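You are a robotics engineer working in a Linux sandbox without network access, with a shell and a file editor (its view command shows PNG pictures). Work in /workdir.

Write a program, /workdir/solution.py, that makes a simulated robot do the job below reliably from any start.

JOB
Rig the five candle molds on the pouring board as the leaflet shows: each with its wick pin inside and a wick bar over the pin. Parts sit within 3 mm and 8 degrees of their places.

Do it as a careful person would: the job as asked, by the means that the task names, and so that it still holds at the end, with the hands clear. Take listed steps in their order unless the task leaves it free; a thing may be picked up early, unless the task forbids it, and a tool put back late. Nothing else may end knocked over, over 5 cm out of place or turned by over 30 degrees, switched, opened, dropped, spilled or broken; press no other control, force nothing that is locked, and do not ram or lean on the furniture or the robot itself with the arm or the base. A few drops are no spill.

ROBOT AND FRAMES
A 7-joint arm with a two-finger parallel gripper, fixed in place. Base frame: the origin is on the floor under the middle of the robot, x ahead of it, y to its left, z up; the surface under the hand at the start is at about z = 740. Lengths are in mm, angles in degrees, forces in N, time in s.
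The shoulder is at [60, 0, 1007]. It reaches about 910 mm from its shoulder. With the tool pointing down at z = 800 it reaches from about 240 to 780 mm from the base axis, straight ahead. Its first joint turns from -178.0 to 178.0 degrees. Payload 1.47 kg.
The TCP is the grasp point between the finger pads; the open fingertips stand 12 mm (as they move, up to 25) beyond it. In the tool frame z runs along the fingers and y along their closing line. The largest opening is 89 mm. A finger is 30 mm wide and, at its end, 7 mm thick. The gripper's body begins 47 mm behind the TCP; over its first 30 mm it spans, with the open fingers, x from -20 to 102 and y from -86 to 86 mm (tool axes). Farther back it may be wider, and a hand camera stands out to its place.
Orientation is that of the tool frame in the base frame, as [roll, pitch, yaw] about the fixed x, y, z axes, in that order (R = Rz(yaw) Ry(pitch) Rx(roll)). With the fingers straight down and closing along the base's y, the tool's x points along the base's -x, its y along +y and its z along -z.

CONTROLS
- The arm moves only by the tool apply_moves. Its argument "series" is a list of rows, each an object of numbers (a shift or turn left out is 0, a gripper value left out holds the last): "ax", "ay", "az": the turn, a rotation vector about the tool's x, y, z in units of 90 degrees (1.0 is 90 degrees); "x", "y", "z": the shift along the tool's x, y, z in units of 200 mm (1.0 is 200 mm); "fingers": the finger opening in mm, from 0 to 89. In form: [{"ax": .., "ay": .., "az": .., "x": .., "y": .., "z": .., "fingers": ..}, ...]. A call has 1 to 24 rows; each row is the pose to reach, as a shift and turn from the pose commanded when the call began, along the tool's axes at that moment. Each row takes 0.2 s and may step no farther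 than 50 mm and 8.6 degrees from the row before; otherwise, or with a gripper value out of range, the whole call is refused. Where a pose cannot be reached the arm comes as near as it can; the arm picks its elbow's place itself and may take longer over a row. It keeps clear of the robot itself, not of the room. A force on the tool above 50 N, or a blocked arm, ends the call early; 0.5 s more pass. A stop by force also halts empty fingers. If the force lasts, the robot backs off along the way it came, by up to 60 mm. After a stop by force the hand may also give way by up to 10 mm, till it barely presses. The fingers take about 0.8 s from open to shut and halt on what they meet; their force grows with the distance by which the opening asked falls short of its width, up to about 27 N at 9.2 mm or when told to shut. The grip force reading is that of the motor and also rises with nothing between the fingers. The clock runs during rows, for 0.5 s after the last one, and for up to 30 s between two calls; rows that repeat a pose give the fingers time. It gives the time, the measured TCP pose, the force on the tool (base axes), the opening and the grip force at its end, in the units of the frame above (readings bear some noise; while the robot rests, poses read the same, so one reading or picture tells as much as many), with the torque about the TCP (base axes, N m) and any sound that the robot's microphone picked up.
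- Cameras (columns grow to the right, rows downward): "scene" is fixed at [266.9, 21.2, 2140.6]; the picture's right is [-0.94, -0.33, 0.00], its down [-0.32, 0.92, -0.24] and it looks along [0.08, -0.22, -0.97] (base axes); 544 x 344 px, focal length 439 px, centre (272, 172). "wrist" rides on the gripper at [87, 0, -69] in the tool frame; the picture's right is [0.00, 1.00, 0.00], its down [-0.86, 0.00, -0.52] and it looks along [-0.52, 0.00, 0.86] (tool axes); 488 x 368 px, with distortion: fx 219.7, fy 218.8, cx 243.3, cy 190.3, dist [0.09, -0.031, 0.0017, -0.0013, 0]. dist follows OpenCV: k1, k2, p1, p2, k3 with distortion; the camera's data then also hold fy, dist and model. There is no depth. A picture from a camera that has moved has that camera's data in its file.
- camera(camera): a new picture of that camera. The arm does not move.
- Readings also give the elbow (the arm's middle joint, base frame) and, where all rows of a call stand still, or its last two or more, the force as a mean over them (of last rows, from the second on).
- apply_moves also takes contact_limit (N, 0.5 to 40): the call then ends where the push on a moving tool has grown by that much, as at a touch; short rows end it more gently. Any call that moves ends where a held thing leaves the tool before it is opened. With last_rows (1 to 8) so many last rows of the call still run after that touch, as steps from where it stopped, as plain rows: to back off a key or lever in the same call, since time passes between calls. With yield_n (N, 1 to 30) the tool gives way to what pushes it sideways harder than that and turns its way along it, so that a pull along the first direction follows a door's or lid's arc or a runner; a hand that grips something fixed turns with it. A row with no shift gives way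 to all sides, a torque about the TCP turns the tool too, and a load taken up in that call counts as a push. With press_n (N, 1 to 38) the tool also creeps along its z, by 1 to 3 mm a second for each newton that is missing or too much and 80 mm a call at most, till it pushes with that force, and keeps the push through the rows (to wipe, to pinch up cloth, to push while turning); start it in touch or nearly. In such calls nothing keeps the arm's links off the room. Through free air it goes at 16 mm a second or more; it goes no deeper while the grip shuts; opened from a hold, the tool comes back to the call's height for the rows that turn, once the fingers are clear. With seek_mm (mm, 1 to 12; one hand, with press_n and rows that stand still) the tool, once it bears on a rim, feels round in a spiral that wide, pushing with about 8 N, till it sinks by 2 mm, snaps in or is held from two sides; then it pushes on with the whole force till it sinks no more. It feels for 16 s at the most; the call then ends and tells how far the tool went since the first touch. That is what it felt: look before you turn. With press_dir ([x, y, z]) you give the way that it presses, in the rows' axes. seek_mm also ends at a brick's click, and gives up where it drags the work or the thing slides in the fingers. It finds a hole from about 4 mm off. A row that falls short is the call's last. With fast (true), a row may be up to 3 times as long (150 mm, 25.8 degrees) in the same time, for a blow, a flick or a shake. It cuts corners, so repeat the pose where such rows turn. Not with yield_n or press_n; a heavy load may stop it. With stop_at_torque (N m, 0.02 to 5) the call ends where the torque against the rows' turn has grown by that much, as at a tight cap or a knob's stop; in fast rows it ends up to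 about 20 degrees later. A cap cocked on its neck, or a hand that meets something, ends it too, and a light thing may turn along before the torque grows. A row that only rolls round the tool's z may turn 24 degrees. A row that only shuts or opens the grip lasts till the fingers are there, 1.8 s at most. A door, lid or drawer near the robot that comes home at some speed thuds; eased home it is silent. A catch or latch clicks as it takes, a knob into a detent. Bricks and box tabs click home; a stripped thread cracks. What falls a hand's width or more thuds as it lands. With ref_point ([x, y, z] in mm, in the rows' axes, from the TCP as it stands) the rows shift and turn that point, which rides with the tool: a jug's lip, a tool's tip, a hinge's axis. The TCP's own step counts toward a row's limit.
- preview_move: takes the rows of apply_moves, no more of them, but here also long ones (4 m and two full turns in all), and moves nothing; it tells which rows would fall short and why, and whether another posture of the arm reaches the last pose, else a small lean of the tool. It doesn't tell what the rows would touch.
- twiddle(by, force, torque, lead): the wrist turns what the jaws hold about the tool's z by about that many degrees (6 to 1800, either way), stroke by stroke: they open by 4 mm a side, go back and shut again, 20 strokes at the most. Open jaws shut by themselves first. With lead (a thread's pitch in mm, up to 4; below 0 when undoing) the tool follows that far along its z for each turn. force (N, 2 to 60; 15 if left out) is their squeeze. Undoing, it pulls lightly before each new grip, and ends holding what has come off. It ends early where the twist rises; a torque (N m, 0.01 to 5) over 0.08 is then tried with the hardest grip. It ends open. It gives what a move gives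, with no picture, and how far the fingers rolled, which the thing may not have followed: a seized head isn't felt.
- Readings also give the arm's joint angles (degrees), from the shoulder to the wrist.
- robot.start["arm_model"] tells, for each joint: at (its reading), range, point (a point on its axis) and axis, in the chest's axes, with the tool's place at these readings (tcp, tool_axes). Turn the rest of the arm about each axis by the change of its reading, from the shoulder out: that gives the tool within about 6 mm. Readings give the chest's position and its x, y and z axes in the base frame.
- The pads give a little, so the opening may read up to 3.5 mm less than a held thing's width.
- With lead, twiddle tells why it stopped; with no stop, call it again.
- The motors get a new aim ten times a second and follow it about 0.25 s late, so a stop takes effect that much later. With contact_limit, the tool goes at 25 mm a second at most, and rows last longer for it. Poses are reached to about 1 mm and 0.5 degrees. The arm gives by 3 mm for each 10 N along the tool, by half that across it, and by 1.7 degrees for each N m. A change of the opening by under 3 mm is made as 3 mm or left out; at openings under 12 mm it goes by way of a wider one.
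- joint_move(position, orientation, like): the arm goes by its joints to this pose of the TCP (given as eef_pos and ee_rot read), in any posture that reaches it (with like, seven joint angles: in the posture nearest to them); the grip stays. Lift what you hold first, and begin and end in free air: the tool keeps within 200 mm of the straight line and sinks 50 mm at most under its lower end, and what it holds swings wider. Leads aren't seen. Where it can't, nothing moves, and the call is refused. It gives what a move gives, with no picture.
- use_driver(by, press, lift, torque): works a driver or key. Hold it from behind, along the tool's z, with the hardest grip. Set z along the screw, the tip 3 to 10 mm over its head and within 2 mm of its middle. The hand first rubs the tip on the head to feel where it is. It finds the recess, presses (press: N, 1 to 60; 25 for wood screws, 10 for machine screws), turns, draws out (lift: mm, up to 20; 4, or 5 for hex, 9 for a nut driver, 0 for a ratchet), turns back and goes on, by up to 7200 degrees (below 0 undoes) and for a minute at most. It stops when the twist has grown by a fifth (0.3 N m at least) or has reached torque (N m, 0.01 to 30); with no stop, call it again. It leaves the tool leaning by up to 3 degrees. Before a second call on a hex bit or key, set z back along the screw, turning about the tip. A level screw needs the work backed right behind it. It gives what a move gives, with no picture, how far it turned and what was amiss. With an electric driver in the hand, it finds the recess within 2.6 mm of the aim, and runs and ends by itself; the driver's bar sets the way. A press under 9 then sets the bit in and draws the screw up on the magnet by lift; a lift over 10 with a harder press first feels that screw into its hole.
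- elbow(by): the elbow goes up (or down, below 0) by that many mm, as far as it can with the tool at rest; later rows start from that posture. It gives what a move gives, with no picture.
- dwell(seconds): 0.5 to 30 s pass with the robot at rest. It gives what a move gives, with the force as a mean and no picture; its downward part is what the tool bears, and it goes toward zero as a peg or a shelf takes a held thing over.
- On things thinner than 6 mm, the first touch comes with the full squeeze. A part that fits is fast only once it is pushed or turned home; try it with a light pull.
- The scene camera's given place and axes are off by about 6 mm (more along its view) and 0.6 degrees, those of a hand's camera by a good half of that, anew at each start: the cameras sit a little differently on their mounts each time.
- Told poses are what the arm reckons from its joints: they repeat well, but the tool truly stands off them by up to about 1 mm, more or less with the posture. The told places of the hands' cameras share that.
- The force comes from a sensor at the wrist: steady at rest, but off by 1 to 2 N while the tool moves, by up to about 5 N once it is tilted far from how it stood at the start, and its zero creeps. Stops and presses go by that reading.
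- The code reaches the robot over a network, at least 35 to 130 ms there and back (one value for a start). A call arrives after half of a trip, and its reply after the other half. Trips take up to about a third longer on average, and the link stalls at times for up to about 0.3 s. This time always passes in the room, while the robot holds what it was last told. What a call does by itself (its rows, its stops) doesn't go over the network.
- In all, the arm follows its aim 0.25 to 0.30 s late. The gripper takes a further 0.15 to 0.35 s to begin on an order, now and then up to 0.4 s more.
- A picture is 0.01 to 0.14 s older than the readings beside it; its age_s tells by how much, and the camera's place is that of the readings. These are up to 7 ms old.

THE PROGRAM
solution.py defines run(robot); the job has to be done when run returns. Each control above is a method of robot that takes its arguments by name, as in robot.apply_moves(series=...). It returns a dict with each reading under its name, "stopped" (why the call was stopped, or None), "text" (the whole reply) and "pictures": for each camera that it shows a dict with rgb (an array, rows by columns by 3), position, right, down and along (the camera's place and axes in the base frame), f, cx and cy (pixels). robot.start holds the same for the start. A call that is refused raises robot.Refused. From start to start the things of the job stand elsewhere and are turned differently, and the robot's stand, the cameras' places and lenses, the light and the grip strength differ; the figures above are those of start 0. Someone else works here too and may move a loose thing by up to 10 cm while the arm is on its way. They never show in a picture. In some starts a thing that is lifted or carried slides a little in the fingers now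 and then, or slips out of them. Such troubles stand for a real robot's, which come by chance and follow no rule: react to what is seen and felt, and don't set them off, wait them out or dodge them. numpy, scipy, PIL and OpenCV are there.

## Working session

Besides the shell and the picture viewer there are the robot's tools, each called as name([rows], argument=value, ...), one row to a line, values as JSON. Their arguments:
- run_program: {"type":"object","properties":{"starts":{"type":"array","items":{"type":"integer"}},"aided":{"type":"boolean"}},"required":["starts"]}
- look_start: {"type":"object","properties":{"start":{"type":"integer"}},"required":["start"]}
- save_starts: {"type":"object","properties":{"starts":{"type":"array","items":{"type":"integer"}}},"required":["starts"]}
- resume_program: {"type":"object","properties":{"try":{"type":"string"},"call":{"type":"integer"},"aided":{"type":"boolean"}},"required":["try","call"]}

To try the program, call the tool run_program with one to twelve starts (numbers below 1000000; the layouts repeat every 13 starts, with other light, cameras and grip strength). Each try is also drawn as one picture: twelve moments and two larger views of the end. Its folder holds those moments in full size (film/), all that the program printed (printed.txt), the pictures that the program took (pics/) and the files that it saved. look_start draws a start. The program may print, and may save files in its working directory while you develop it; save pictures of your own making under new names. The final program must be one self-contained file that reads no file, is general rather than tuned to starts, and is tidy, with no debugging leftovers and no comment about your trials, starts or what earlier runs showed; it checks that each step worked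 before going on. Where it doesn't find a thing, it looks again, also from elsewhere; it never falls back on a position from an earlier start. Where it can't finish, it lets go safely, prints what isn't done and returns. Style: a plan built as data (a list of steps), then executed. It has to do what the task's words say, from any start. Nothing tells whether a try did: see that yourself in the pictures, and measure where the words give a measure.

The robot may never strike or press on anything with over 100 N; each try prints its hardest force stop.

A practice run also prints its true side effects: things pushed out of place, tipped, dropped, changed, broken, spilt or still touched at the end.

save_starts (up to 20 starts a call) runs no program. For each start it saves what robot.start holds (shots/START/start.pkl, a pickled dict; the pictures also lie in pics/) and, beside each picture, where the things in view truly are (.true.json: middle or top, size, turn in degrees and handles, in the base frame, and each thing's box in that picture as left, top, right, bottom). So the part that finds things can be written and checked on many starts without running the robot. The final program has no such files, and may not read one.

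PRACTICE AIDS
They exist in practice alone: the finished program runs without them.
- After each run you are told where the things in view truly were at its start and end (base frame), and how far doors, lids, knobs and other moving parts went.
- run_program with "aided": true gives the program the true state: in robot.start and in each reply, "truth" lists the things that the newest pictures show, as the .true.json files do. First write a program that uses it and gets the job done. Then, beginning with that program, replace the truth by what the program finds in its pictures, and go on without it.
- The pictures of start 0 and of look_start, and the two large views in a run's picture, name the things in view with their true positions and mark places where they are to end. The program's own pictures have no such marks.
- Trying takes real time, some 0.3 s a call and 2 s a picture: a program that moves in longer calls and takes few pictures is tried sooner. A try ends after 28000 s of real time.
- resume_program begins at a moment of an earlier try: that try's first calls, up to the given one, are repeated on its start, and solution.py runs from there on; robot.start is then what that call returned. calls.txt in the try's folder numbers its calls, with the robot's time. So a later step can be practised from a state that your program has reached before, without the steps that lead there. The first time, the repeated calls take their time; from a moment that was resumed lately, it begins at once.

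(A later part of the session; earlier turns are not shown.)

```bash
cd /workdir && cat build.sh && wc -l src/*.py && cat src/a_geom.py src/b_view.py
```

```text
cd /workdir; cat src/[a-g]_*.py > lib.py; cat lib.py src/z_dev.py > solution.py; python3 -m pyflakes solution.py 2>/dev/null || python3 -c "import solution"
  192 src/a_geom.py
  203 src/b_view.py
  179 src/c_find.py
  130 src/d_arm.py
   97 src/e_bench.py
  149 src/f_plan.py
  199 src/g_job.py
   15 src/x_sing.py
   22 src/x_survey.py
   37 src/z_dev.py
 1223 total
"""Rig five candle molds on the pouring board: pins, then molds, then bars.

Poses are 4 x 4 matrices in mm; angles are in degrees. The frame of a part has its origin in the
middle of its underside. The frame of the board lies on the table under the middle seat, with x
along the row of seats.
"""
from collections import namedtuple
from functools import lru_cache
from itertools import product

import cv2
import numpy as np
from scipy.spatial.transform import Rotation

# ------------------------------------------------------------------------------------------------
# Sizes
# ------------------------------------------------------------------------------------------------

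TABLE_ABOUT = 740.0
SEATS = {"square": -160.0, "oval": -80.0, "diamond": 0.0, "round": 80.0, "hexagon": 160.0}
BOARD_HALF, BOARD_TOP = (210.0, 55.0), 18.0
SEAT_FLOOR, RING_TOP, SEAT_TOP, RING_RADIUS = 21.0, 25.7, 31.0, 16.1
LEAFLET_HALF, LEAFLET_HEIGHT, LEAFLET_DEPTH, LEAFLET_LEAN = 210.0, 265.0, 193.0, 28.0
WORK_AREA = ((-600.0, -320.0), (600.0, 405.0))
PIN_HEIGHT, DISC_RADIUS, DISC_TOP, SHAFT_RADIUS = 88.0, 13.0, 4.0, 2.5
MOLD_HEIGHT, WALL = 65.0, 3.0
BAR_HALF, BAR_SIDE, HUB_RADIUS = 33.7, 12.0, 7.5
POLYGONS = {"square": (22.0, (0, 90, 180, 270)),            # half width, directions of the faces
            "hexagon": (23.0, (0, 60, 120, 180, 240, 300)),
            "diamond": (20.5, (36, 144, 216, 324))}
ELLIPSES = {"round": (24.0, 24.0), "oval": (28.5, 21.0)}
SYMMETRY = {"square": 90, "hexagon": 60, "diamond": 180, "oval": 180, "bar": 180,
            "round": 0, "pin": 0}
BITE = 12.0
UP = np.array([0.0, 0.0, 1.0])
DOWNWARD = np.diag([1.0, -1.0, -1.0])


# ------------------------------------------------------------------------------------------------
# Geometry
# ------------------------------------------------------------------------------------------------

def pose(position=(0, 0, 0), axes=np.eye(3)):
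    matrix = np.eye(4)
    matrix[:3, :3], matrix[:3, 3] = axes, position
    return matrix


def turn(vector):
    return cv2.Rodrigues(np.radians(np.asarray(vector, float)))[0]


def twist_pose(six):
    return pose(six[:3], turn(six[3:]))


def level(x, y, z, yaw=0.0):
    return pose((x, y, z), turn(UP * yaw))


def leaning(yaw, lean):
    """Axes of a tool that points down, has its camera toward yaw, and leans that way."""
    return turn(UP * yaw) @ turn([0, -lean, 0]) @ DOWNWARD


def shifted(matrix, by):
    return pose(by) @ matrix


def inverse(matrix):
    return pose(-matrix[:3, :3].T @ matrix[:3, 3], matrix[:3, :3].T)


def apply(matrix, points):
    return np.asarray(points) @ matrix[:3, :3].T + matrix[:3, 3]


def unit(vector):
    return vector / np.maximum(np.linalg.norm(vector, axis=-1, keepdims=True), 1e-9)


def heading(degrees):
    angle = np.radians(degrees)
    return np.stack([np.cos(angle), np.sin(angle), 0 * angle], axis=-1)


def bearing(vector):
    return np.degrees(np.arctan2(vector[1], vector[0]))


def angle_between(a, b):
    return np.degrees(np.arccos(np.clip(unit(a) @ unit(b), -1, 1)))


def wrap(angle, period=360.0):
    return (angle + period / 2) % period - period / 2


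def box_corners(low, high):
    return np.array(list(product(*zip(low, high))), float)


def grid(low, high, step):
    axes = [np.linspace(a, b, int(abs(b - a) / step) + 1) for a, b in zip(low, high)]
    return np.array(list(product(*axes)))


def ellipse(a, b, count):
    """Points and outward normals of an ellipse."""
    ring = heading(np.arange(count) * 360.0 / count)
    return ring * [a, b, 0], unit(ring * [b, a, 0])


def outline(shape, grow=0.0, count=60, span=0.8):
    """Points and outward normals of a mold's outer wall, moved outward by grow."""
    if shape in ELLIPSES:
        points, normals = ellipse(*ELLIPSES[shape], count)
        return points + grow * normals, normals
    half, directions = POLYGONS[shape]
    faces = heading(np.array(directions, float))
    before = np.roll(faces, 1, axis=0)
    corners = (half + grow) * (faces + before) / (1 + (faces * before).sum(1, keepdims=True))
    share = 0.5 + span * np.linspace(-0.5, 0.5, count // len(faces))[:, None, None]
    points = corners + share * (np.roll(corners, -1, axis=0) - corners)
    return points.transpose(1, 0, 2).reshape(-1, 3), np.repeat(faces, len(share), axis=0)


def bar_outline():
    """Points and outward normals of a bar's straight sides and ends."""
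    along, over = np.r_[-31:-9:10j, 9:31:10j], np.linspace(-4, 4, 7)
    points, normals = [], []
    for side in (1, -1):
        points += [(x, side * BAR_SIDE / 2, 0) for x in along]
        points += [(side * BAR_HALF, y, 0) for y in over]
        normals += [(0, side, 0)] * len(along) + [(side, 0, 0)] * len(over)
    return np.array(points), np.array(normals, float)


def layers(points, heights):
    return np.concatenate([points + UP * z for z in heights])


@lru_cache(maxsize=None)
def surface(kind):
    """Points a few mm apart all over a part."""
    if kind == "pin":
        return np.r_[layers(ellipse(DISC_RADIUS, DISC_RADIUS, 12)[0], [0, DISC_TOP]),
                     layers(ellipse(SHAFT_RADIUS, SHAFT_RADIUS, 4)[0], np.linspace(8, PIN_HEIGHT, 12))]
    if kind == "bar":
        sides = np.array(list(product(np.linspace(-BAR_HALF, BAR_HALF, 11), (-6, 6), (0,))))
        return layers(np.r_[sides, [[0, HUB_RADIUS, 0], [0, -HUB_RADIUS, 0]]], [0, BAR_SIDE])
    return layers(outline(kind, 0, 28, 1.0)[0], np.linspace(0, MOLD_HEIGHT, 7))


def height_of(kind):
    return {"pin": PIN_HEIGHT, "bar": BAR_SIDE}.get(kind, MOLD_HEIGHT)


def middle(kind, matrix):
    return apply(matrix, UP * height_of(kind) / 2)


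def overlapping(kind, matrix, other_kind, other_matrix):
    """Whether two sightings lie too close together to be two parts."""
    cores = [apply(m, grid((-24, 0, 6), (24, 0, 6), 4) if k == "bar" else [UP * height_of(k) / 2])
             for k, m in ((kind, matrix), (other_kind, other_matrix))]
    room = sum({"pin": 9.0, "bar": 4.5}.get(k, 17.0) for k in (kind, other_kind))
    return np.linalg.norm((cores[0][:, None] - cores[1])[..., :2], axis=2).min() < room


def fingertip(opening):
    """How far the fingers stand beyond the TCP."""
    return np.sqrt(55.0 ** 2 - (opening / 2 - 8.6) ** 2) - 29.8


def finger_boxes(opening):
    """Pads, fingers and knuckles as (low, high) corners in the tool frame."""
    inner, tip = opening / 2, fingertip(opening)
    right = [((-16, inner, tip - 15), (16, inner + 7, tip)),
             ((-16, inner, tip - 50), (16, inner + 14, tip - 14)),
             ((-16, inner, tip - 62), (16, inner + 28, tip - 40)),
             ((-16, inner, tip - 95), (16, 53 + 0.37 * opening, tip - 54))]
    left = [((low[0], -high[1], low[2]), (high[0], -low[1], high[2])) for low, high in right]
    return right + left


HAND_BOXES = [((-24, -52, -90), (24, 52, -43)),         # body
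              ((-38, -52, -250), (38, 52, -85)),        # body and flange
              ((-56, -18, -122), (-24, 18, -76)),       # cable box
              ((30, -16, -125), (105, 16, -56))]        # camera on its stalk

HAND_CORNERS = np.concatenate([box_corners(*box) for box in HAND_BOXES])

# ------------------------------------------------------------------------------------------------
# Pictures and the fitting of known shapes to them
# ------------------------------------------------------------------------------------------------

# Points on edges, with the edge's direction and the direction from its bright side to its dark
# side. Where half is above zero the point lies on a bright stripe of that half width instead.
Edges = namedtuple("Edges", "points along across half")
Fit = namedtuple("Fit", "pose support seen")
BLUR = {"bar": 1.2}


def level_edges(points, normals, z, half=0.0):
    return Edges(points + UP * z, np.cross(UP, normals), normals, np.full(len(points), half))


def joined(*groups):
    return Edges(*(np.concatenate(field) for field in zip(*groups)))


def subset(edges, keep):
    return Edges(*(field[keep] for field in edges))


def sample(image, pixels):
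    """Interpolated values of an image at an array of pixel positions."""
    grid = pixels.reshape(len(pixels), -1, 2).astype(np.float32)
    values = cv2.remap(image, grid, None, cv2.INTER_LINEAR, borderMode=cv2.BORDER_CONSTANT)
    return values.reshape(pixels.shape[:-1] + image.shape[2:])


class View:
    """A picture, the pose of its camera, and which of its pixels the hand leaves free."""

    def __init__(self, picture, mount=np.eye(4), tool=None, opening=None):
        axes = np.c_[picture["right"], picture["down"], picture["along"]]
        self.told = pose(picture["position"], Rotation.from_matrix(axes).as_matrix())
        self.camera = self.told @ mount
        self.tool = tool
        self.focal = np.array([picture["f"], picture.get("fy", picture["f"])])
        self.centre = np.array([picture["cx"], picture["cy"]])
        self.distortion = picture.get("dist", np.zeros(5))
        self.rgb = cv2.GaussianBlur(picture["rgb"].astype(np.float32), (0, 0), 0.6)
        self.whole = np.zeros(self.rgb.shape[:2], np.float32)
        self.whole[4:-3, 3:-3] = 1
        self.free = self.whole.copy()
        if tool is not None:
            for low, high in finger_boxes(opening):
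                self.cover(self.free, apply(tool, box_corners(low, high)))
        self.channels = self.colour_channels()

    @property
    def eye(self):
        return self.camera[:3, 3]

    def colour_channels(self):
        """Tints against the table's colour, to find things by, and lights, to find edges by."""
        red, green, blue = np.moveaxis(self.rgb + 6, 2, 0)
        warm, yellow = np.log(red / green), np.log(green / blue)
        plain = (self.free > 0) & (green > 60) & (abs(warm - 0.12) < 0.2) & (yellow > 0.14)
        warmth, yellowness, light = (np.median(c[plain] if plain.any() else c)
                                     for c in (warm, yellow, red))
        return {"grey": warmth + yellowness - warm - yellow,
                "green": warmth - warm,
                "red": warm - warmth,
                "disc": (blue * np.exp(warmth + yellowness) - red) / light,
                "bar": (0.7 * green - red) / light,
                "rim": np.log(blue + 10),
                "seat": np.log(np.maximum(red - 0.5 * green, 0) + 20)}

    def project(self, points, camera=None):
        """Pixels of points; what lies far outside the field of view lands outside the picture."""
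        local = apply(inverse(self.camera if camera is None else camera), points)
        depth = np.maximum(local[..., 2], 0.6 * np.hypot(local[..., 0], local[..., 1]) + 1e-6)
        x, y = local[..., 0] / depth, local[..., 1] / depth
        k1, k2, p1, p2, k3 = self.distortion
        r2 = x * x + y * y
        radial = 1 + r2 * (k1 + r2 * (k2 + r2 * k3))
        bent = np.stack([x * radial + 2 * p1 * x * y + p2 * (r2 + 2 * x * x),
                         y * radial + 2 * p2 * x * y + p1 * (r2 + 2 * y * y)], axis=-1)
        return bent * self.focal + self.centre

    def cover(self, mask, points, value=0):
        """Paints the convex body of these points into a mask."""
        hull = cv2.convexHull(np.round(self.project(points)).astype(np.int32))
        cv2.fillConvexPoly(mask, hull, value)

    def find_edges(self, channel, edges, matrix, reach, free):
        """Where the picture shows each edge, within reach pixels of where the pose puts it."""
        pixels, ahead, aside = (self.project(apply(matrix, edges.points + step))
                                for step in (0, 0.5 * edges.along, 0.5 * edges.across))
        along = unit(ahead - pixels)
        normal = along[:, ::-1] * [1, -1]
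        scale = 2 * ((aside - pixels) * normal).sum(1)
        normal *= np.sign(scale)[:, None]
        half = np.where(edges.half > 0, np.maximum(edges.half * abs(scale), 0.8), 0)[:, None]
        steps = np.arange(-reach - 0.25, reach + 0.3, 0.25)

        def fall(offset):
            line = pixels[:, None] + (steps + offset)[..., None] * normal[:, None]
            return sum(sign * sample(self.channels[channel],
                                     line + (side * along - 0.7 * sign * normal)[:, None])
                       for side in (-0.8, 0.8) for sign in (1, -1)) / 2

        outer, inner = fall(half), -fall(-half)
        response = np.where(half > 0, np.minimum(outer, inner) + 0.25 * (outer + inner), outer)
        rows = np.arange(len(pixels))
        best = (response * (1 - 0.3 * (steps / reach) ** 2))[:, 1:-1].argmax(1) + 1
        left, peak, right = (response[rows, best + k] for k in (-1, 0, 1))
        nudge = np.clip((right - left) / np.maximum(2 * (2 * peak - left - right), 1e-6), -1, 1)
        found = pixels + (steps[best] + 0.25 * nudge)[:, None] * normal
        ends = pixels[:, None] + ((half + 1.5) * [-1, 1])[..., None] * normal[:, None]
        seen = sample(free, ends).min(1) > 0.99
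        sharp = seen & (peak > 0.035) & (peak > 0.97 * np.maximum(left, right))
        return found, normal, sharp, seen

    def fit(self, channel, model, start, spread, reaches=(3.0, 1.5, 1.0), free=None, about=None,
            change=np.zeros(6)):
        """Fits a pose to the picture's edges.

        model(eye) gives the edges that show from an eye in the thing's own frame. spread tells how
        far the pose may shift and turn from start, along the axes of the frame about; the search
        begins at change.
        """
        free = self.free if free is None else free
        about = start if about is None else about
        local = inverse(about) @ start

        def moved(six):
            return about @ twist_pose(six) @ local

        for reach in reaches:
            matrix = moved(change)
            edges = model(apply(inverse(matrix), self.eye))
            found, normal, sharp, seen = self.find_edges(channel, edges, matrix, reach, free)

            def misses(six):
                pixels = self.project(apply(moved(six), edges.points[sharp]))
                return ((pixels - found[sharp]) * normal[sharp]).sum(1)

            if sharp.sum() < 6:
                return Fit(matrix, 0.0, seen.mean())
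            change = solve(misses, change, spread, 0.3 * reach)
        support = np.exp(-(misses(change) / BLUR.get(channel, 0.7)) ** 2).sum() / seen.sum()
        return Fit(moved(change), support, seen.mean())


def solve(misses, values, spread, tolerance):
    """Robust least squares, with each value held toward zero by its spread."""
    spread = np.asarray(spread, float)
    basis = np.diag(spread)[spread > 0]
    scaled = values[spread > 0] / spread[spread > 0]
    for _ in range(3):
        miss = misses(scaled @ basis)
        slopes = np.array([misses(scaled @ basis + 1e-3 * row) - miss for row in basis]) / 1e-3
        weighted = slopes / (1 + (miss / tolerance) ** 2)
        scaled = scaled - np.linalg.solve(weighted @ slopes.T + np.eye(len(basis)),
                                          weighted @ miss + scaled)
    return scaled @ basis


class Plan:
    """A picture as seen from straight above on one level, over a rectangle of a frame."""

    def __init__(self, view, frame, z, low, high, step):
        self.step = step
        x, y = np.meshgrid(np.arange(low[0], high[0], step), np.arange(low[1], high[1], step))
        self.points = apply(frame, np.stack([x, y, np.full(x.shape, z)], axis=-1))
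        self.pixels = view.project(self.points)

    def of(self, image):
        return sample(image, self.pixels)

    def kernel(self, points):
        """Weights that average a plan over these points around each of its cells."""
        cells = points[:, :2] / self.step
        size = int(abs(cells).max()) + 2
        weights = np.zeros((2 * size + 1, 2 * size + 1), np.float32)
        np.add.at(weights, tuple(np.round(cells[:, ::-1] + size).astype(int).T), 1 / len(points))
        return weights

    def mean(self, image, points):
        return cv2.filter2D(image, -1, self.kernel(points), borderType=cv2.BORDER_CONSTANT)

    def spots(self, image, width):
        """How much brighter than their surroundings things narrower than width are."""
        size = 2 * int(width / 2 / self.step + 0.5) + 1
        shape = cv2.getStructuringElement(cv2.MORPH_ELLIPSE, (size, size))
        return cv2.morphologyEx(self.of(image), cv2.MORPH_TOPHAT, shape)

    def peaks(self, score, least, apart, most=12):
        score, cells = score.copy(), []
        while len(cells) < most and score.max() > least:
            row, column = np.unravel_index(score.argmax(), score.shape)
            cells.append((row, column))
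            cv2.circle(score, (int(column), int(row)), int(apart / self.step), -1e3, -1)
        return cells


def disc_points(inner, outer):
    x, y = (c.ravel() for c in np.meshgrid(*[np.arange(-outer, outer + 0.1, 0.75)] * 2))
    return np.c_[x, y, 0 * x][(np.hypot(x, y) >= inner) & (np.hypot(x, y) <= outer)]
```

```bash
cd /workdir && cat src/c_find.py
```

```text
# ------------------------------------------------------------------------------------------------
# Finding the board and the leaflet
# ------------------------------------------------------------------------------------------------

def seat_edges(shape):
    """The bright rim of a seat and the outside of the pin's ring, in the board's frame."""
    edges = joined(level_edges(*outline(shape, 3.4), SEAT_TOP, 1.35),
                   level_edges(*ellipse(RING_RADIUS, RING_RADIUS, 30), RING_TOP))
    return edges._replace(points=edges.points + [SEATS[shape], 0, 0])


BOARD_EDGES = joined(*(seat_edges(shape) for shape in SEATS))


def guess_board(view, centre, half, step):
    """The share that shows of the best row of five red seats near a place, and its pose."""
    plan = Plan(view, level(*centre[:2], TABLE_ABOUT), RING_TOP, (-half,) * 2, (half,) * 2, step)
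    red = plan.of((view.channels["red"] > 0.55) * view.free)
    seats = plan.mean(red, disc_points(0, 24)) - plan.mean(red, disc_points(40, 48))
    best = (-1.0, None)
    for yaw in range(0, 180, 2):
        score = plan.mean(seats, np.outer(list(SEATS.values()), heading(yaw)))
        if score.max() > best[0]:
            x, y, _ = plan.points.reshape(-1, 3)[score.argmax()]
            best = (score.max(), level(x, y, TABLE_ABOUT, yaw))
    return best


def fit_board(view, guess):
    """The board's pose in one picture, from a guess that may be 2 cm off."""
    rims = BOARD_EDGES.points[BOARD_EDGES.half > 0]
    fits = []
    for height in (-8, 0, 8):
        plan = Plan(view, shifted(guess, UP * height), SEAT_TOP, (-230, -70), (230, 70), 1.0)
        score = plan.mean(np.tanh(plan.spots(view.channels["seat"], 8) / 0.15), rims)
        near = (slice(45, -45), slice(205, -205))
        place = plan.points[near].reshape(-1, 3)[score[near].argmax()] - UP * SEAT_TOP
        fits.append(view.fit("seat", lambda eye: BOARD_EDGES, pose(place, guess[:3, :3]),
                             (10, 10, 10, 0, 0, 3), (4, 2.5, 1.5, 1)))
    return max(fits, key=lambda fit: fit.support)


def calibrate(views, boards):
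    """How the hand's camera truly sits and where the board is, from several views of the board."""
    sightings = []
    for view, board in zip(views, boards):
        found, normal, sharp, _ = view.find_edges("seat", BOARD_EDGES, board, 1.0, view.free)
        sightings.append((view, BOARD_EDGES.points[sharp], found[sharp], normal[sharp]))

    def misses(values):
        board, mount = boards[0] @ twist_pose(values[6:]), twist_pose(values[:6])
        return np.concatenate([((view.project(apply(board, points), view.told @ mount) - found)
                                * normal).sum(1) for view, points, found, normal in sightings])

    values = np.zeros(12)
    for tolerance in (10, 2, 0.5):
        values = solve(misses, values, (4, 4, 6, 0.5, 0.5, 0.5, 20, 20, 20, 0, 0, 3), tolerance)
    return twist_pose(values[:6]), boards[0] @ twist_pose(values[6:]), np.median(abs(misses(values)))


def find_leaflet(views, board):
    """The frame of the leaflet: the middle of its foot line, with y toward the board."""
    total, weight = 0.0, 1e-6
    for view in views:
        plan = Plan(view, board, 0, (-520, -300), (520, -60), 3.0)
        total = total + plan.of(np.clip(view.channels["grey"], 0, 0.2) * view.free)
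        weight = weight + plan.of(view.free)
    pale = (total / weight).astype(np.float32)
    foot = np.outer(np.linspace(-1, 1, 60), [LEAFLET_HALF, 0, 0])
    best = (-1.0, None)
    for yaw in range(-16, 17, 2):
        behind, before = (plan.mean(pale, apply(level(0, 0, 0, yaw), foot + [0, y, 0]))
                          for y in (-6, 6))
        score = behind - before
        if score.max() > best[0]:
            place = plan.points.reshape(-1, 3)[score.argmax()]
            best = (score.max(), pose(place, board[:3, :3] @ turn(UP * yaw)))
    return best[1] if best[0] > 0.06 else None


# ------------------------------------------------------------------------------------------------
# Finding the parts
# ------------------------------------------------------------------------------------------------

def silhouette(points, normals, height, eye):
    """The outline of a low prism: its foot on the side of the eye, its top on the far side."""
    facing = ((eye - points) * normals).sum(1) > 0
    return level_edges(points + np.outer(~facing, UP * height), normals, 0.0)


def part_model(kind):
    """The colour channel in which a part shows best, and its edges as seen from an eye."""
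    if kind == "pin":
        return "disc", lambda eye: level_edges(*ellipse(DISC_RADIUS, DISC_RADIUS, 48), DISC_TOP)
    if kind == "bar":
        return "bar", lambda eye: silhouette(*bar_outline(), BAR_SIDE, eye)
    return "rim", lambda eye: level_edges(*outline(kind, -WALL / 2), MOLD_HEIGHT, WALL / 2)


def fit_standing(view, kind, guess, free):
    """Refines the pose of a part that stands level, at about the guessed height."""
    spread = (5, 5, 0.4, 0, 0, 10 if SYMMETRY[kind] else 0)
    return view.fit(*part_model(kind), guess, spread, (4.0, 3.0, 1.5, 1.2), free)


def pin_guesses(view, plan, free):
    usable = plan.of(free * (view.rgb[..., 1] > 30) * (view.channels["green"] < 0.25)) > 0.99
    grey = np.minimum(plan.spots(np.maximum(view.channels["grey"], -0.2), 40), 0.25) * usable
    score = plan.mean(grey, disc_points(4, 11)) - plan.mean(grey, disc_points(16, 19))
    return [("pin", cell, 0) for cell in plan.peaks(score, 0.07, 18)]


def bar_guesses(view, plan, free):
    green = plan.of((view.channels["green"] > 0.35) * free)
    yaws = np.arange(0, 180, 7.5)
    body = grid((-32, -4, 0), (32, 4, 0), 1.0)
    points, normals = bar_outline()
    around = np.r_[points + 4 * normals, *[(points + 3 * normals)[normals[:, 0] != 0]] * 2]
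    scores = np.array([plan.mean(green, body @ turn(UP * -yaw))
                       - plan.mean(green, around @ turn(UP * -yaw)) for yaw in yaws])
    return [("bar", cell, yaws[scores[(..., *cell)].argmax()])
            for cell in plan.peaks(scores.max(0), 0.4, 22)]


def mold_guesses(view, plan, free):
    usable = plan.of(free * (abs(view.channels["red"]) < 0.3)) > 0.5
    stripes = np.tanh(plan.spots(view.channels["rim"], 8) / 0.15) * usable
    guesses = []
    for kind in SEATS:
        yaws = np.arange(0, SYMMETRY[kind] or 1, 7.5)
        rim = outline(kind, -WALL / 2, 120, 0.95)[0]
        scores = np.array([plan.mean(stripes, rim @ turn(UP * -yaw)) for yaw in yaws])
        guesses += [(kind, cell, yaws[scores[(..., *cell)].argmax()])
                    for cell in plan.peaks(scores.max(0), 0.42, 30, most=4)]
    return guesses


def find_standing(view, frame, low, high, free, bare):
    """All level parts that show in a rectangle of a frame, as (kind, fit).

    free marks the pixels in which a part may show, bare those in which the table may show.
    """
    found, bare = [], bare.copy()
    for guesses, z, mask, least in ((mold_guesses, MOLD_HEIGHT, free, 0.55),
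                                    (bar_guesses, 0.7 * BAR_SIDE, free, 0.45),
                                    (pin_guesses, DISC_TOP, bare, 0.4)):
        plan = Plan(view, frame, z, low, high, 1.5)
        fits = [(kind, fit_standing(view, kind, pose(plan.points[cell] - UP * z,
                                                     frame[:3, :3] @ turn(UP * yaw)), mask))
                for kind, cell, yaw in guesses(view, plan, mask)]
        for kind, fit in sorted(fits, key=lambda item: -item[1].support * item[1].seen):
            if fit.support > least and fit.seen > 0.7 and not any(
                    overlapping(kind, fit.pose, other, known.pose) for other, known in found):
                found.append((kind, fit))
                if kind in SEATS:
                    view.cover(bare, apply(fit.pose, surface(kind)))
    return found



def fit_held(view, kind, expected):
    """The pose of a held part, which may have slid or tipped in the fingers since it was taken."""
    channel, model = part_model(kind)
    if kind in SEATS:
        points, normals = outline(kind)
        rim = model(None)

        def model(eye):
            facing = (unit((eye - points) * [1, 1, 0]) * normals).sum(1) > 0.3
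            return joined(rim, subset(level_edges(points, normals, 0.0), facing))

    pads = apply(view.tool, UP * (fingertip(17.0) - BITE))
    about = level(*pads, bearing(view.tool[:3, 1]) + 90)
    spread = (0.8, 0.7, 8, 0.3, 0.8, 0) if kind == "pin" else (1.5, 0.7, 6, 0.3, 2.0, 2.0)
    free = view.free if kind == "pin" else view.whole
    fits = [view.fit(channel, model, expected, spread, (3.0, 2.0, 1.2), free, about, -drop * np.eye(6)[2])
            for drop in np.arange(0, min(height_of(kind), 30), 3.0)]
    return max(fits, key=lambda fit: fit.support)
```

```bash
cd /workdir && cat src/d_arm.py src/e_bench.py
```

```text
# ------------------------------------------------------------------------------------------------
# The arm
# ------------------------------------------------------------------------------------------------

Posture = namedtuple("Posture", "elbow wrist spare")


class Trouble(Exception):
    """A step did not work out."""


class Arm:
    """Moves the tool through poses, and keeps the newest readings."""

    def __init__(self, robot):
        self.robot, self.reading = robot, robot.start
        model = robot.start["arm_model"]
        joints = np.array(model["point"]) + robot.start["chest position"]
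        self.shoulder = joints[1]
        self.upper_arm = np.linalg.norm(joints[3] - joints[1])
        self.forearm = np.linalg.norm(joints[4] - joints[3])
        behind = joints[5] - model["tcp"] - robot.start["chest position"]
        self.wrist_back = -behind @ model["axis"][6]
        self.wrist_aside = np.linalg.norm(np.cross(behind, model["axis"][6]))
        self.mount = np.eye(4)
        self.camera_place = inverse(self.tool) @ View(robot.start["pictures"]["wrist"]).told

    @property
    def tool(self):
        axes = Rotation.from_euler("xyz", self.reading["ee_rot"], degrees=True).as_matrix()
        return pose(self.reading["eef_pos"], axes)

    @property
    def opening(self):
        return self.reading["gripper_width"]

    def outward(self, point):
        return bearing(point - self.shoulder)

    def coordinates(self, tool):
        """Position, twist from outward, and tilt from straight down: moves are linear in these."""
        forward = tool[:3, 2]
        tilt = unit(np.array([forward[1], -forward[0], 0])) * angle_between(-UP, forward)
        yaw = bearing(turn(-tilt) @ tool[:3, 0])
        return np.r_[tool[:3, 3], wrap(yaw - self.outward(tool[:3, 3])), turn(UP * -yaw) @ tilt]

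    def from_coordinates(self, values):
        yaw = self.outward(values[:3]) + values[3]
        return pose(values[:3], turn(UP * yaw) @ turn(values[4:]) @ DOWNWARD)

    def between(self, start, end, step):
        """Evenly spaced poses after start, up to end."""
        a, b = self.coordinates(start), self.coordinates(end)
        swing = abs(b[3] - a[3] + wrap(self.outward(b[:3]) - self.outward(a[:3])))
        count = int(np.ceil(max(np.linalg.norm(b[:3] - a[:3]) / step,
                                np.hypot(np.linalg.norm(b[4:] - a[4:]), swing) / 6.5, 0.5)))
        return [self.from_coordinates(a + (b - a) * (k + 1) / count) for k in range(count)]

    def through(self, waypoints, step=35.0):
        poses = [self.tool]
        for waypoint in waypoints:
            poses += self.between(poses[-1], waypoint, step)
        return poses[1:]

    def posture(self, tool):
        """Where elbow and wrist are with the elbow up, and how much reach there is to spare."""
        flange = tool[:3, 3] - self.wrist_back * tool[:3, 2] - self.shoulder
        hinge = heading(bearing(flange) + 90)
        wrist = flange - self.wrist_aside * unit(np.cross(tool[:3, 2], hinge))
        span = np.linalg.norm(wrist)
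        cosine = (span ** 2 + self.upper_arm ** 2 - self.forearm ** 2) / (2 * span * self.upper_arm)
        elbow = turn(-hinge * np.degrees(np.arccos(np.clip(cosine, -1, 1)))) @ wrist / span
        return Posture(self.shoulder + self.upper_arm * elbow, self.shoulder + wrist,
                       self.upper_arm + self.forearm - span)

    def run(self, poses, opening=None, **options):
        """Goes through closely spaced poses. Tells whether it got to the last one."""
        for first in range(0, len(poses), 24):
            origin, rows = inverse(self.tool), []
            for target in poses[first:first + 24]:
                change = origin @ target
                spin = Rotation.from_matrix(change[:3, :3]).as_rotvec(degrees=True)
                values = np.r_[change[:3, 3] / 200, spin / 90].tolist()
                rows.append(dict(zip(("x", "y", "z", "ax", "ay", "az"), values)))
                if opening is not None:
                    rows[-1]["fingers"] = float(np.clip(opening, 0, 89))
            self.reading = self.robot.apply_moves(series=rows, **options)
            if self.reading["stopped"] or np.linalg.norm(self.tool[:3, 3] - target[:3, 3]) > 6:
                return False
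        return True

    def move(self, *waypoints, step=35.0, opening=None):
        """Goes through waypoints in free air and comes to rest."""
        if not self.run(self.through(waypoints, step) + [waypoints[-1]], opening):
            raise Trouble(f"the arm stopped short ({self.reading['stopped'] or 'out of reach'})")

    def feel(self, target, step, force):
        """Goes to a pose until it touches something. Tells how far it stayed above the pose."""
        self.run(self.through([target], step), contact_limit=force)
        return self.tool[2, 3] - target[2, 3]

    def grip(self, opening):
        self.run([self.tool] * 3, opening)

    def lift_elbow(self):
        """Brings the elbow back up where it has wandered off to the side."""
        if np.linalg.norm(self.posture(self.tool).elbow - self.reading["elbow"]) > 60:
            self.reading = self.robot.elbow(by=100)

    def unwind(self, target):
        """Goes to a pose by the joints, into the posture with the elbow up."""
        like = [self.outward(target[:3, 3]), 10, 0, 95, 0, 75, 0]
        angles = Rotation.from_matrix(target[:3, :3]).as_euler("xyz", degrees=True)
        self.reading = self.robot.joint_move(position=target[:3, 3].tolist(),
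                                             orientation=angles.tolist(), like=like)

    def look(self):
        picture = self.robot.camera(camera="wrist")["pictures"]["wrist"]
        return View(picture, self.mount, self.tool, self.opening)

    def viewpoint(self, point, distance, twist=0.0, lean=0.0, slant=15.0):
        """A tool pose within reach whose camera sees the point slant degrees off the tool's axis."""
        sight = turn([0, -slant, 0]) @ UP * distance
        for more in range(0, 40, 5):
            axes = leaning(self.outward(point) + twist, lean + more)
            tool = pose(point - axes @ (sight + self.camera_place[:3, 3]), axes)
            if self.posture(tool).spare > 15:
                break
        return tool

# ------------------------------------------------------------------------------------------------
# What is known of the bench
# ------------------------------------------------------------------------------------------------

def leaflet_surface():
    """Points on the two faces of the leaflet's stand and on its ends."""
    across, up, back = grid((-1, 0, 0), (1, 1, 1), 0.05).T
    shell = (abs(across) > 0.99) | (back < 0.01) | (back > 0.99)
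    front = -up * LEAFLET_HEIGHT * np.tan(np.radians(LEAFLET_LEAN))
    depth = front - back * (1 - up) * LEAFLET_DEPTH
    return np.c_[across * LEAFLET_HALF, depth, up * LEAFLET_HEIGHT][shell]


BOARD_BOXES = [((-BOARD_HALF[0], -BOARD_HALF[1], 0), (*BOARD_HALF, BOARD_TOP)),
               ((-234, -13, 0), (234, 13, 9))]
BOARD_SURFACE = np.concatenate([grid(low[:2] + high[2:], high, 6) for low, high in BOARD_BOXES]
                               + [BOARD_EDGES.points])
LEAFLET_SURFACE = leaflet_surface()


class Part:
    def __init__(self, kind, matrix, trust=1.0):
        self.kind, self.pose, self.trust = kind, matrix, trust

    @property
    def points(self):
        return apply(self.pose, surface(self.kind))


class Bench:
    """The board, the leaflet, the loose parts, and the parts that are in place."""

    def __init__(self, board, leaflet):
        self.board, self.leaflet = board, leaflet
        self.loose, self.rigged = [], {}

    @property
    def table(self):
        return self.board[2, 3]

    def place_of(self, step):
        """The pose in which the part of a step has to end."""
        if step.kind == "bar":
            return self.board @ level(SEATS[step.seat], 0, SEAT_FLOOR + MOLD_HEIGHT, 90)
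        return self.board @ level(SEATS[step.seat], 0, SEAT_FLOOR)

    def obstacles(self, without=None, seat=None):
        """Points on everything but one part and what is in one seat, each with a radius."""
        parts = [part for part in self.loose if part is not without]
        parts += [part for step, part in self.rigged.items() if step.seat != seat]
        groups = [(apply(self.board, BOARD_SURFACE), 1.0), (apply(self.leaflet, LEAFLET_SURFACE), 9.0)]
        groups += [(part.points, 1.5) for part in parts]
        return np.concatenate([np.c_[points, np.full(len(points), radius)] for points, radius in groups])

    def on_table(self, point):
        x, y, _ = apply(inverse(self.board), point)
        return WORK_AREA[0][0] < x < WORK_AREA[1][0] and WORK_AREA[0][1] < y < WORK_AREA[1][1]

    def masks(self, view, held=None):
        """The pixels in which a loose part may show, and those in which the table may show."""
        free = view.free.copy()
        view.cover(free, apply(self.leaflet, LEAFLET_SURFACE * 1.02))
        for part in filter(None, (held, *self.rigged.values())):
            view.cover(free, part.points)
        bare = free.copy()
        for low, high in BOARD_BOXES:
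            view.cover(bare, apply(self.board, box_corners(low, high)))
        return free, bare

    def note(self, view, fading=0.9, held=None):
        """Brings the list of loose parts up to date with a picture."""
        free, bare = self.masks(view, held)
        below = apply(inverse(self.board), view.eye)
        low = np.maximum(below[:2] - below[2], np.array(WORK_AREA[0]) - 40)
        high = np.minimum(below[:2] + below[2], np.array(WORK_AREA[1]) + 40)
        for part in list(self.loose):
            part.trust *= fading
            if self.gone(view, part, bare):
                self.loose.remove(part)
        for kind, fit in find_standing(view, self.board, low, high, free, bare):
            distance = np.linalg.norm(view.eye - fit.pose[:3, 3])
            part = Part(kind, fit.pose, fit.support * fit.seen ** 2 * min(1, 250 / distance))
            rivals = [old for old in self.loose if overlapping(kind, fit.pose, old.kind, old.pose)]
            if self.on_table(fit.pose[:3, 3]) and all(part.trust > old.trust for old in rivals):
                self.loose = [old for old in self.loose if old not in rivals] + [part]

    def gone(self, view, part, bare):
        """Whether a picture has a plain view of a part's place, and the part is not there."""
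        if np.linalg.norm(view.eye - part.pose[:3, 3]) > 380:
            return False
        plain = bare.copy()
        for other in self.loose:
            if other is not part and other.kind != "pin":
                view.cover(plain, other.points)
        fit = fit_standing(view, part.kind, part.pose, plain)
        return fit.seen > 0.9 and fit.support < 0.3
```

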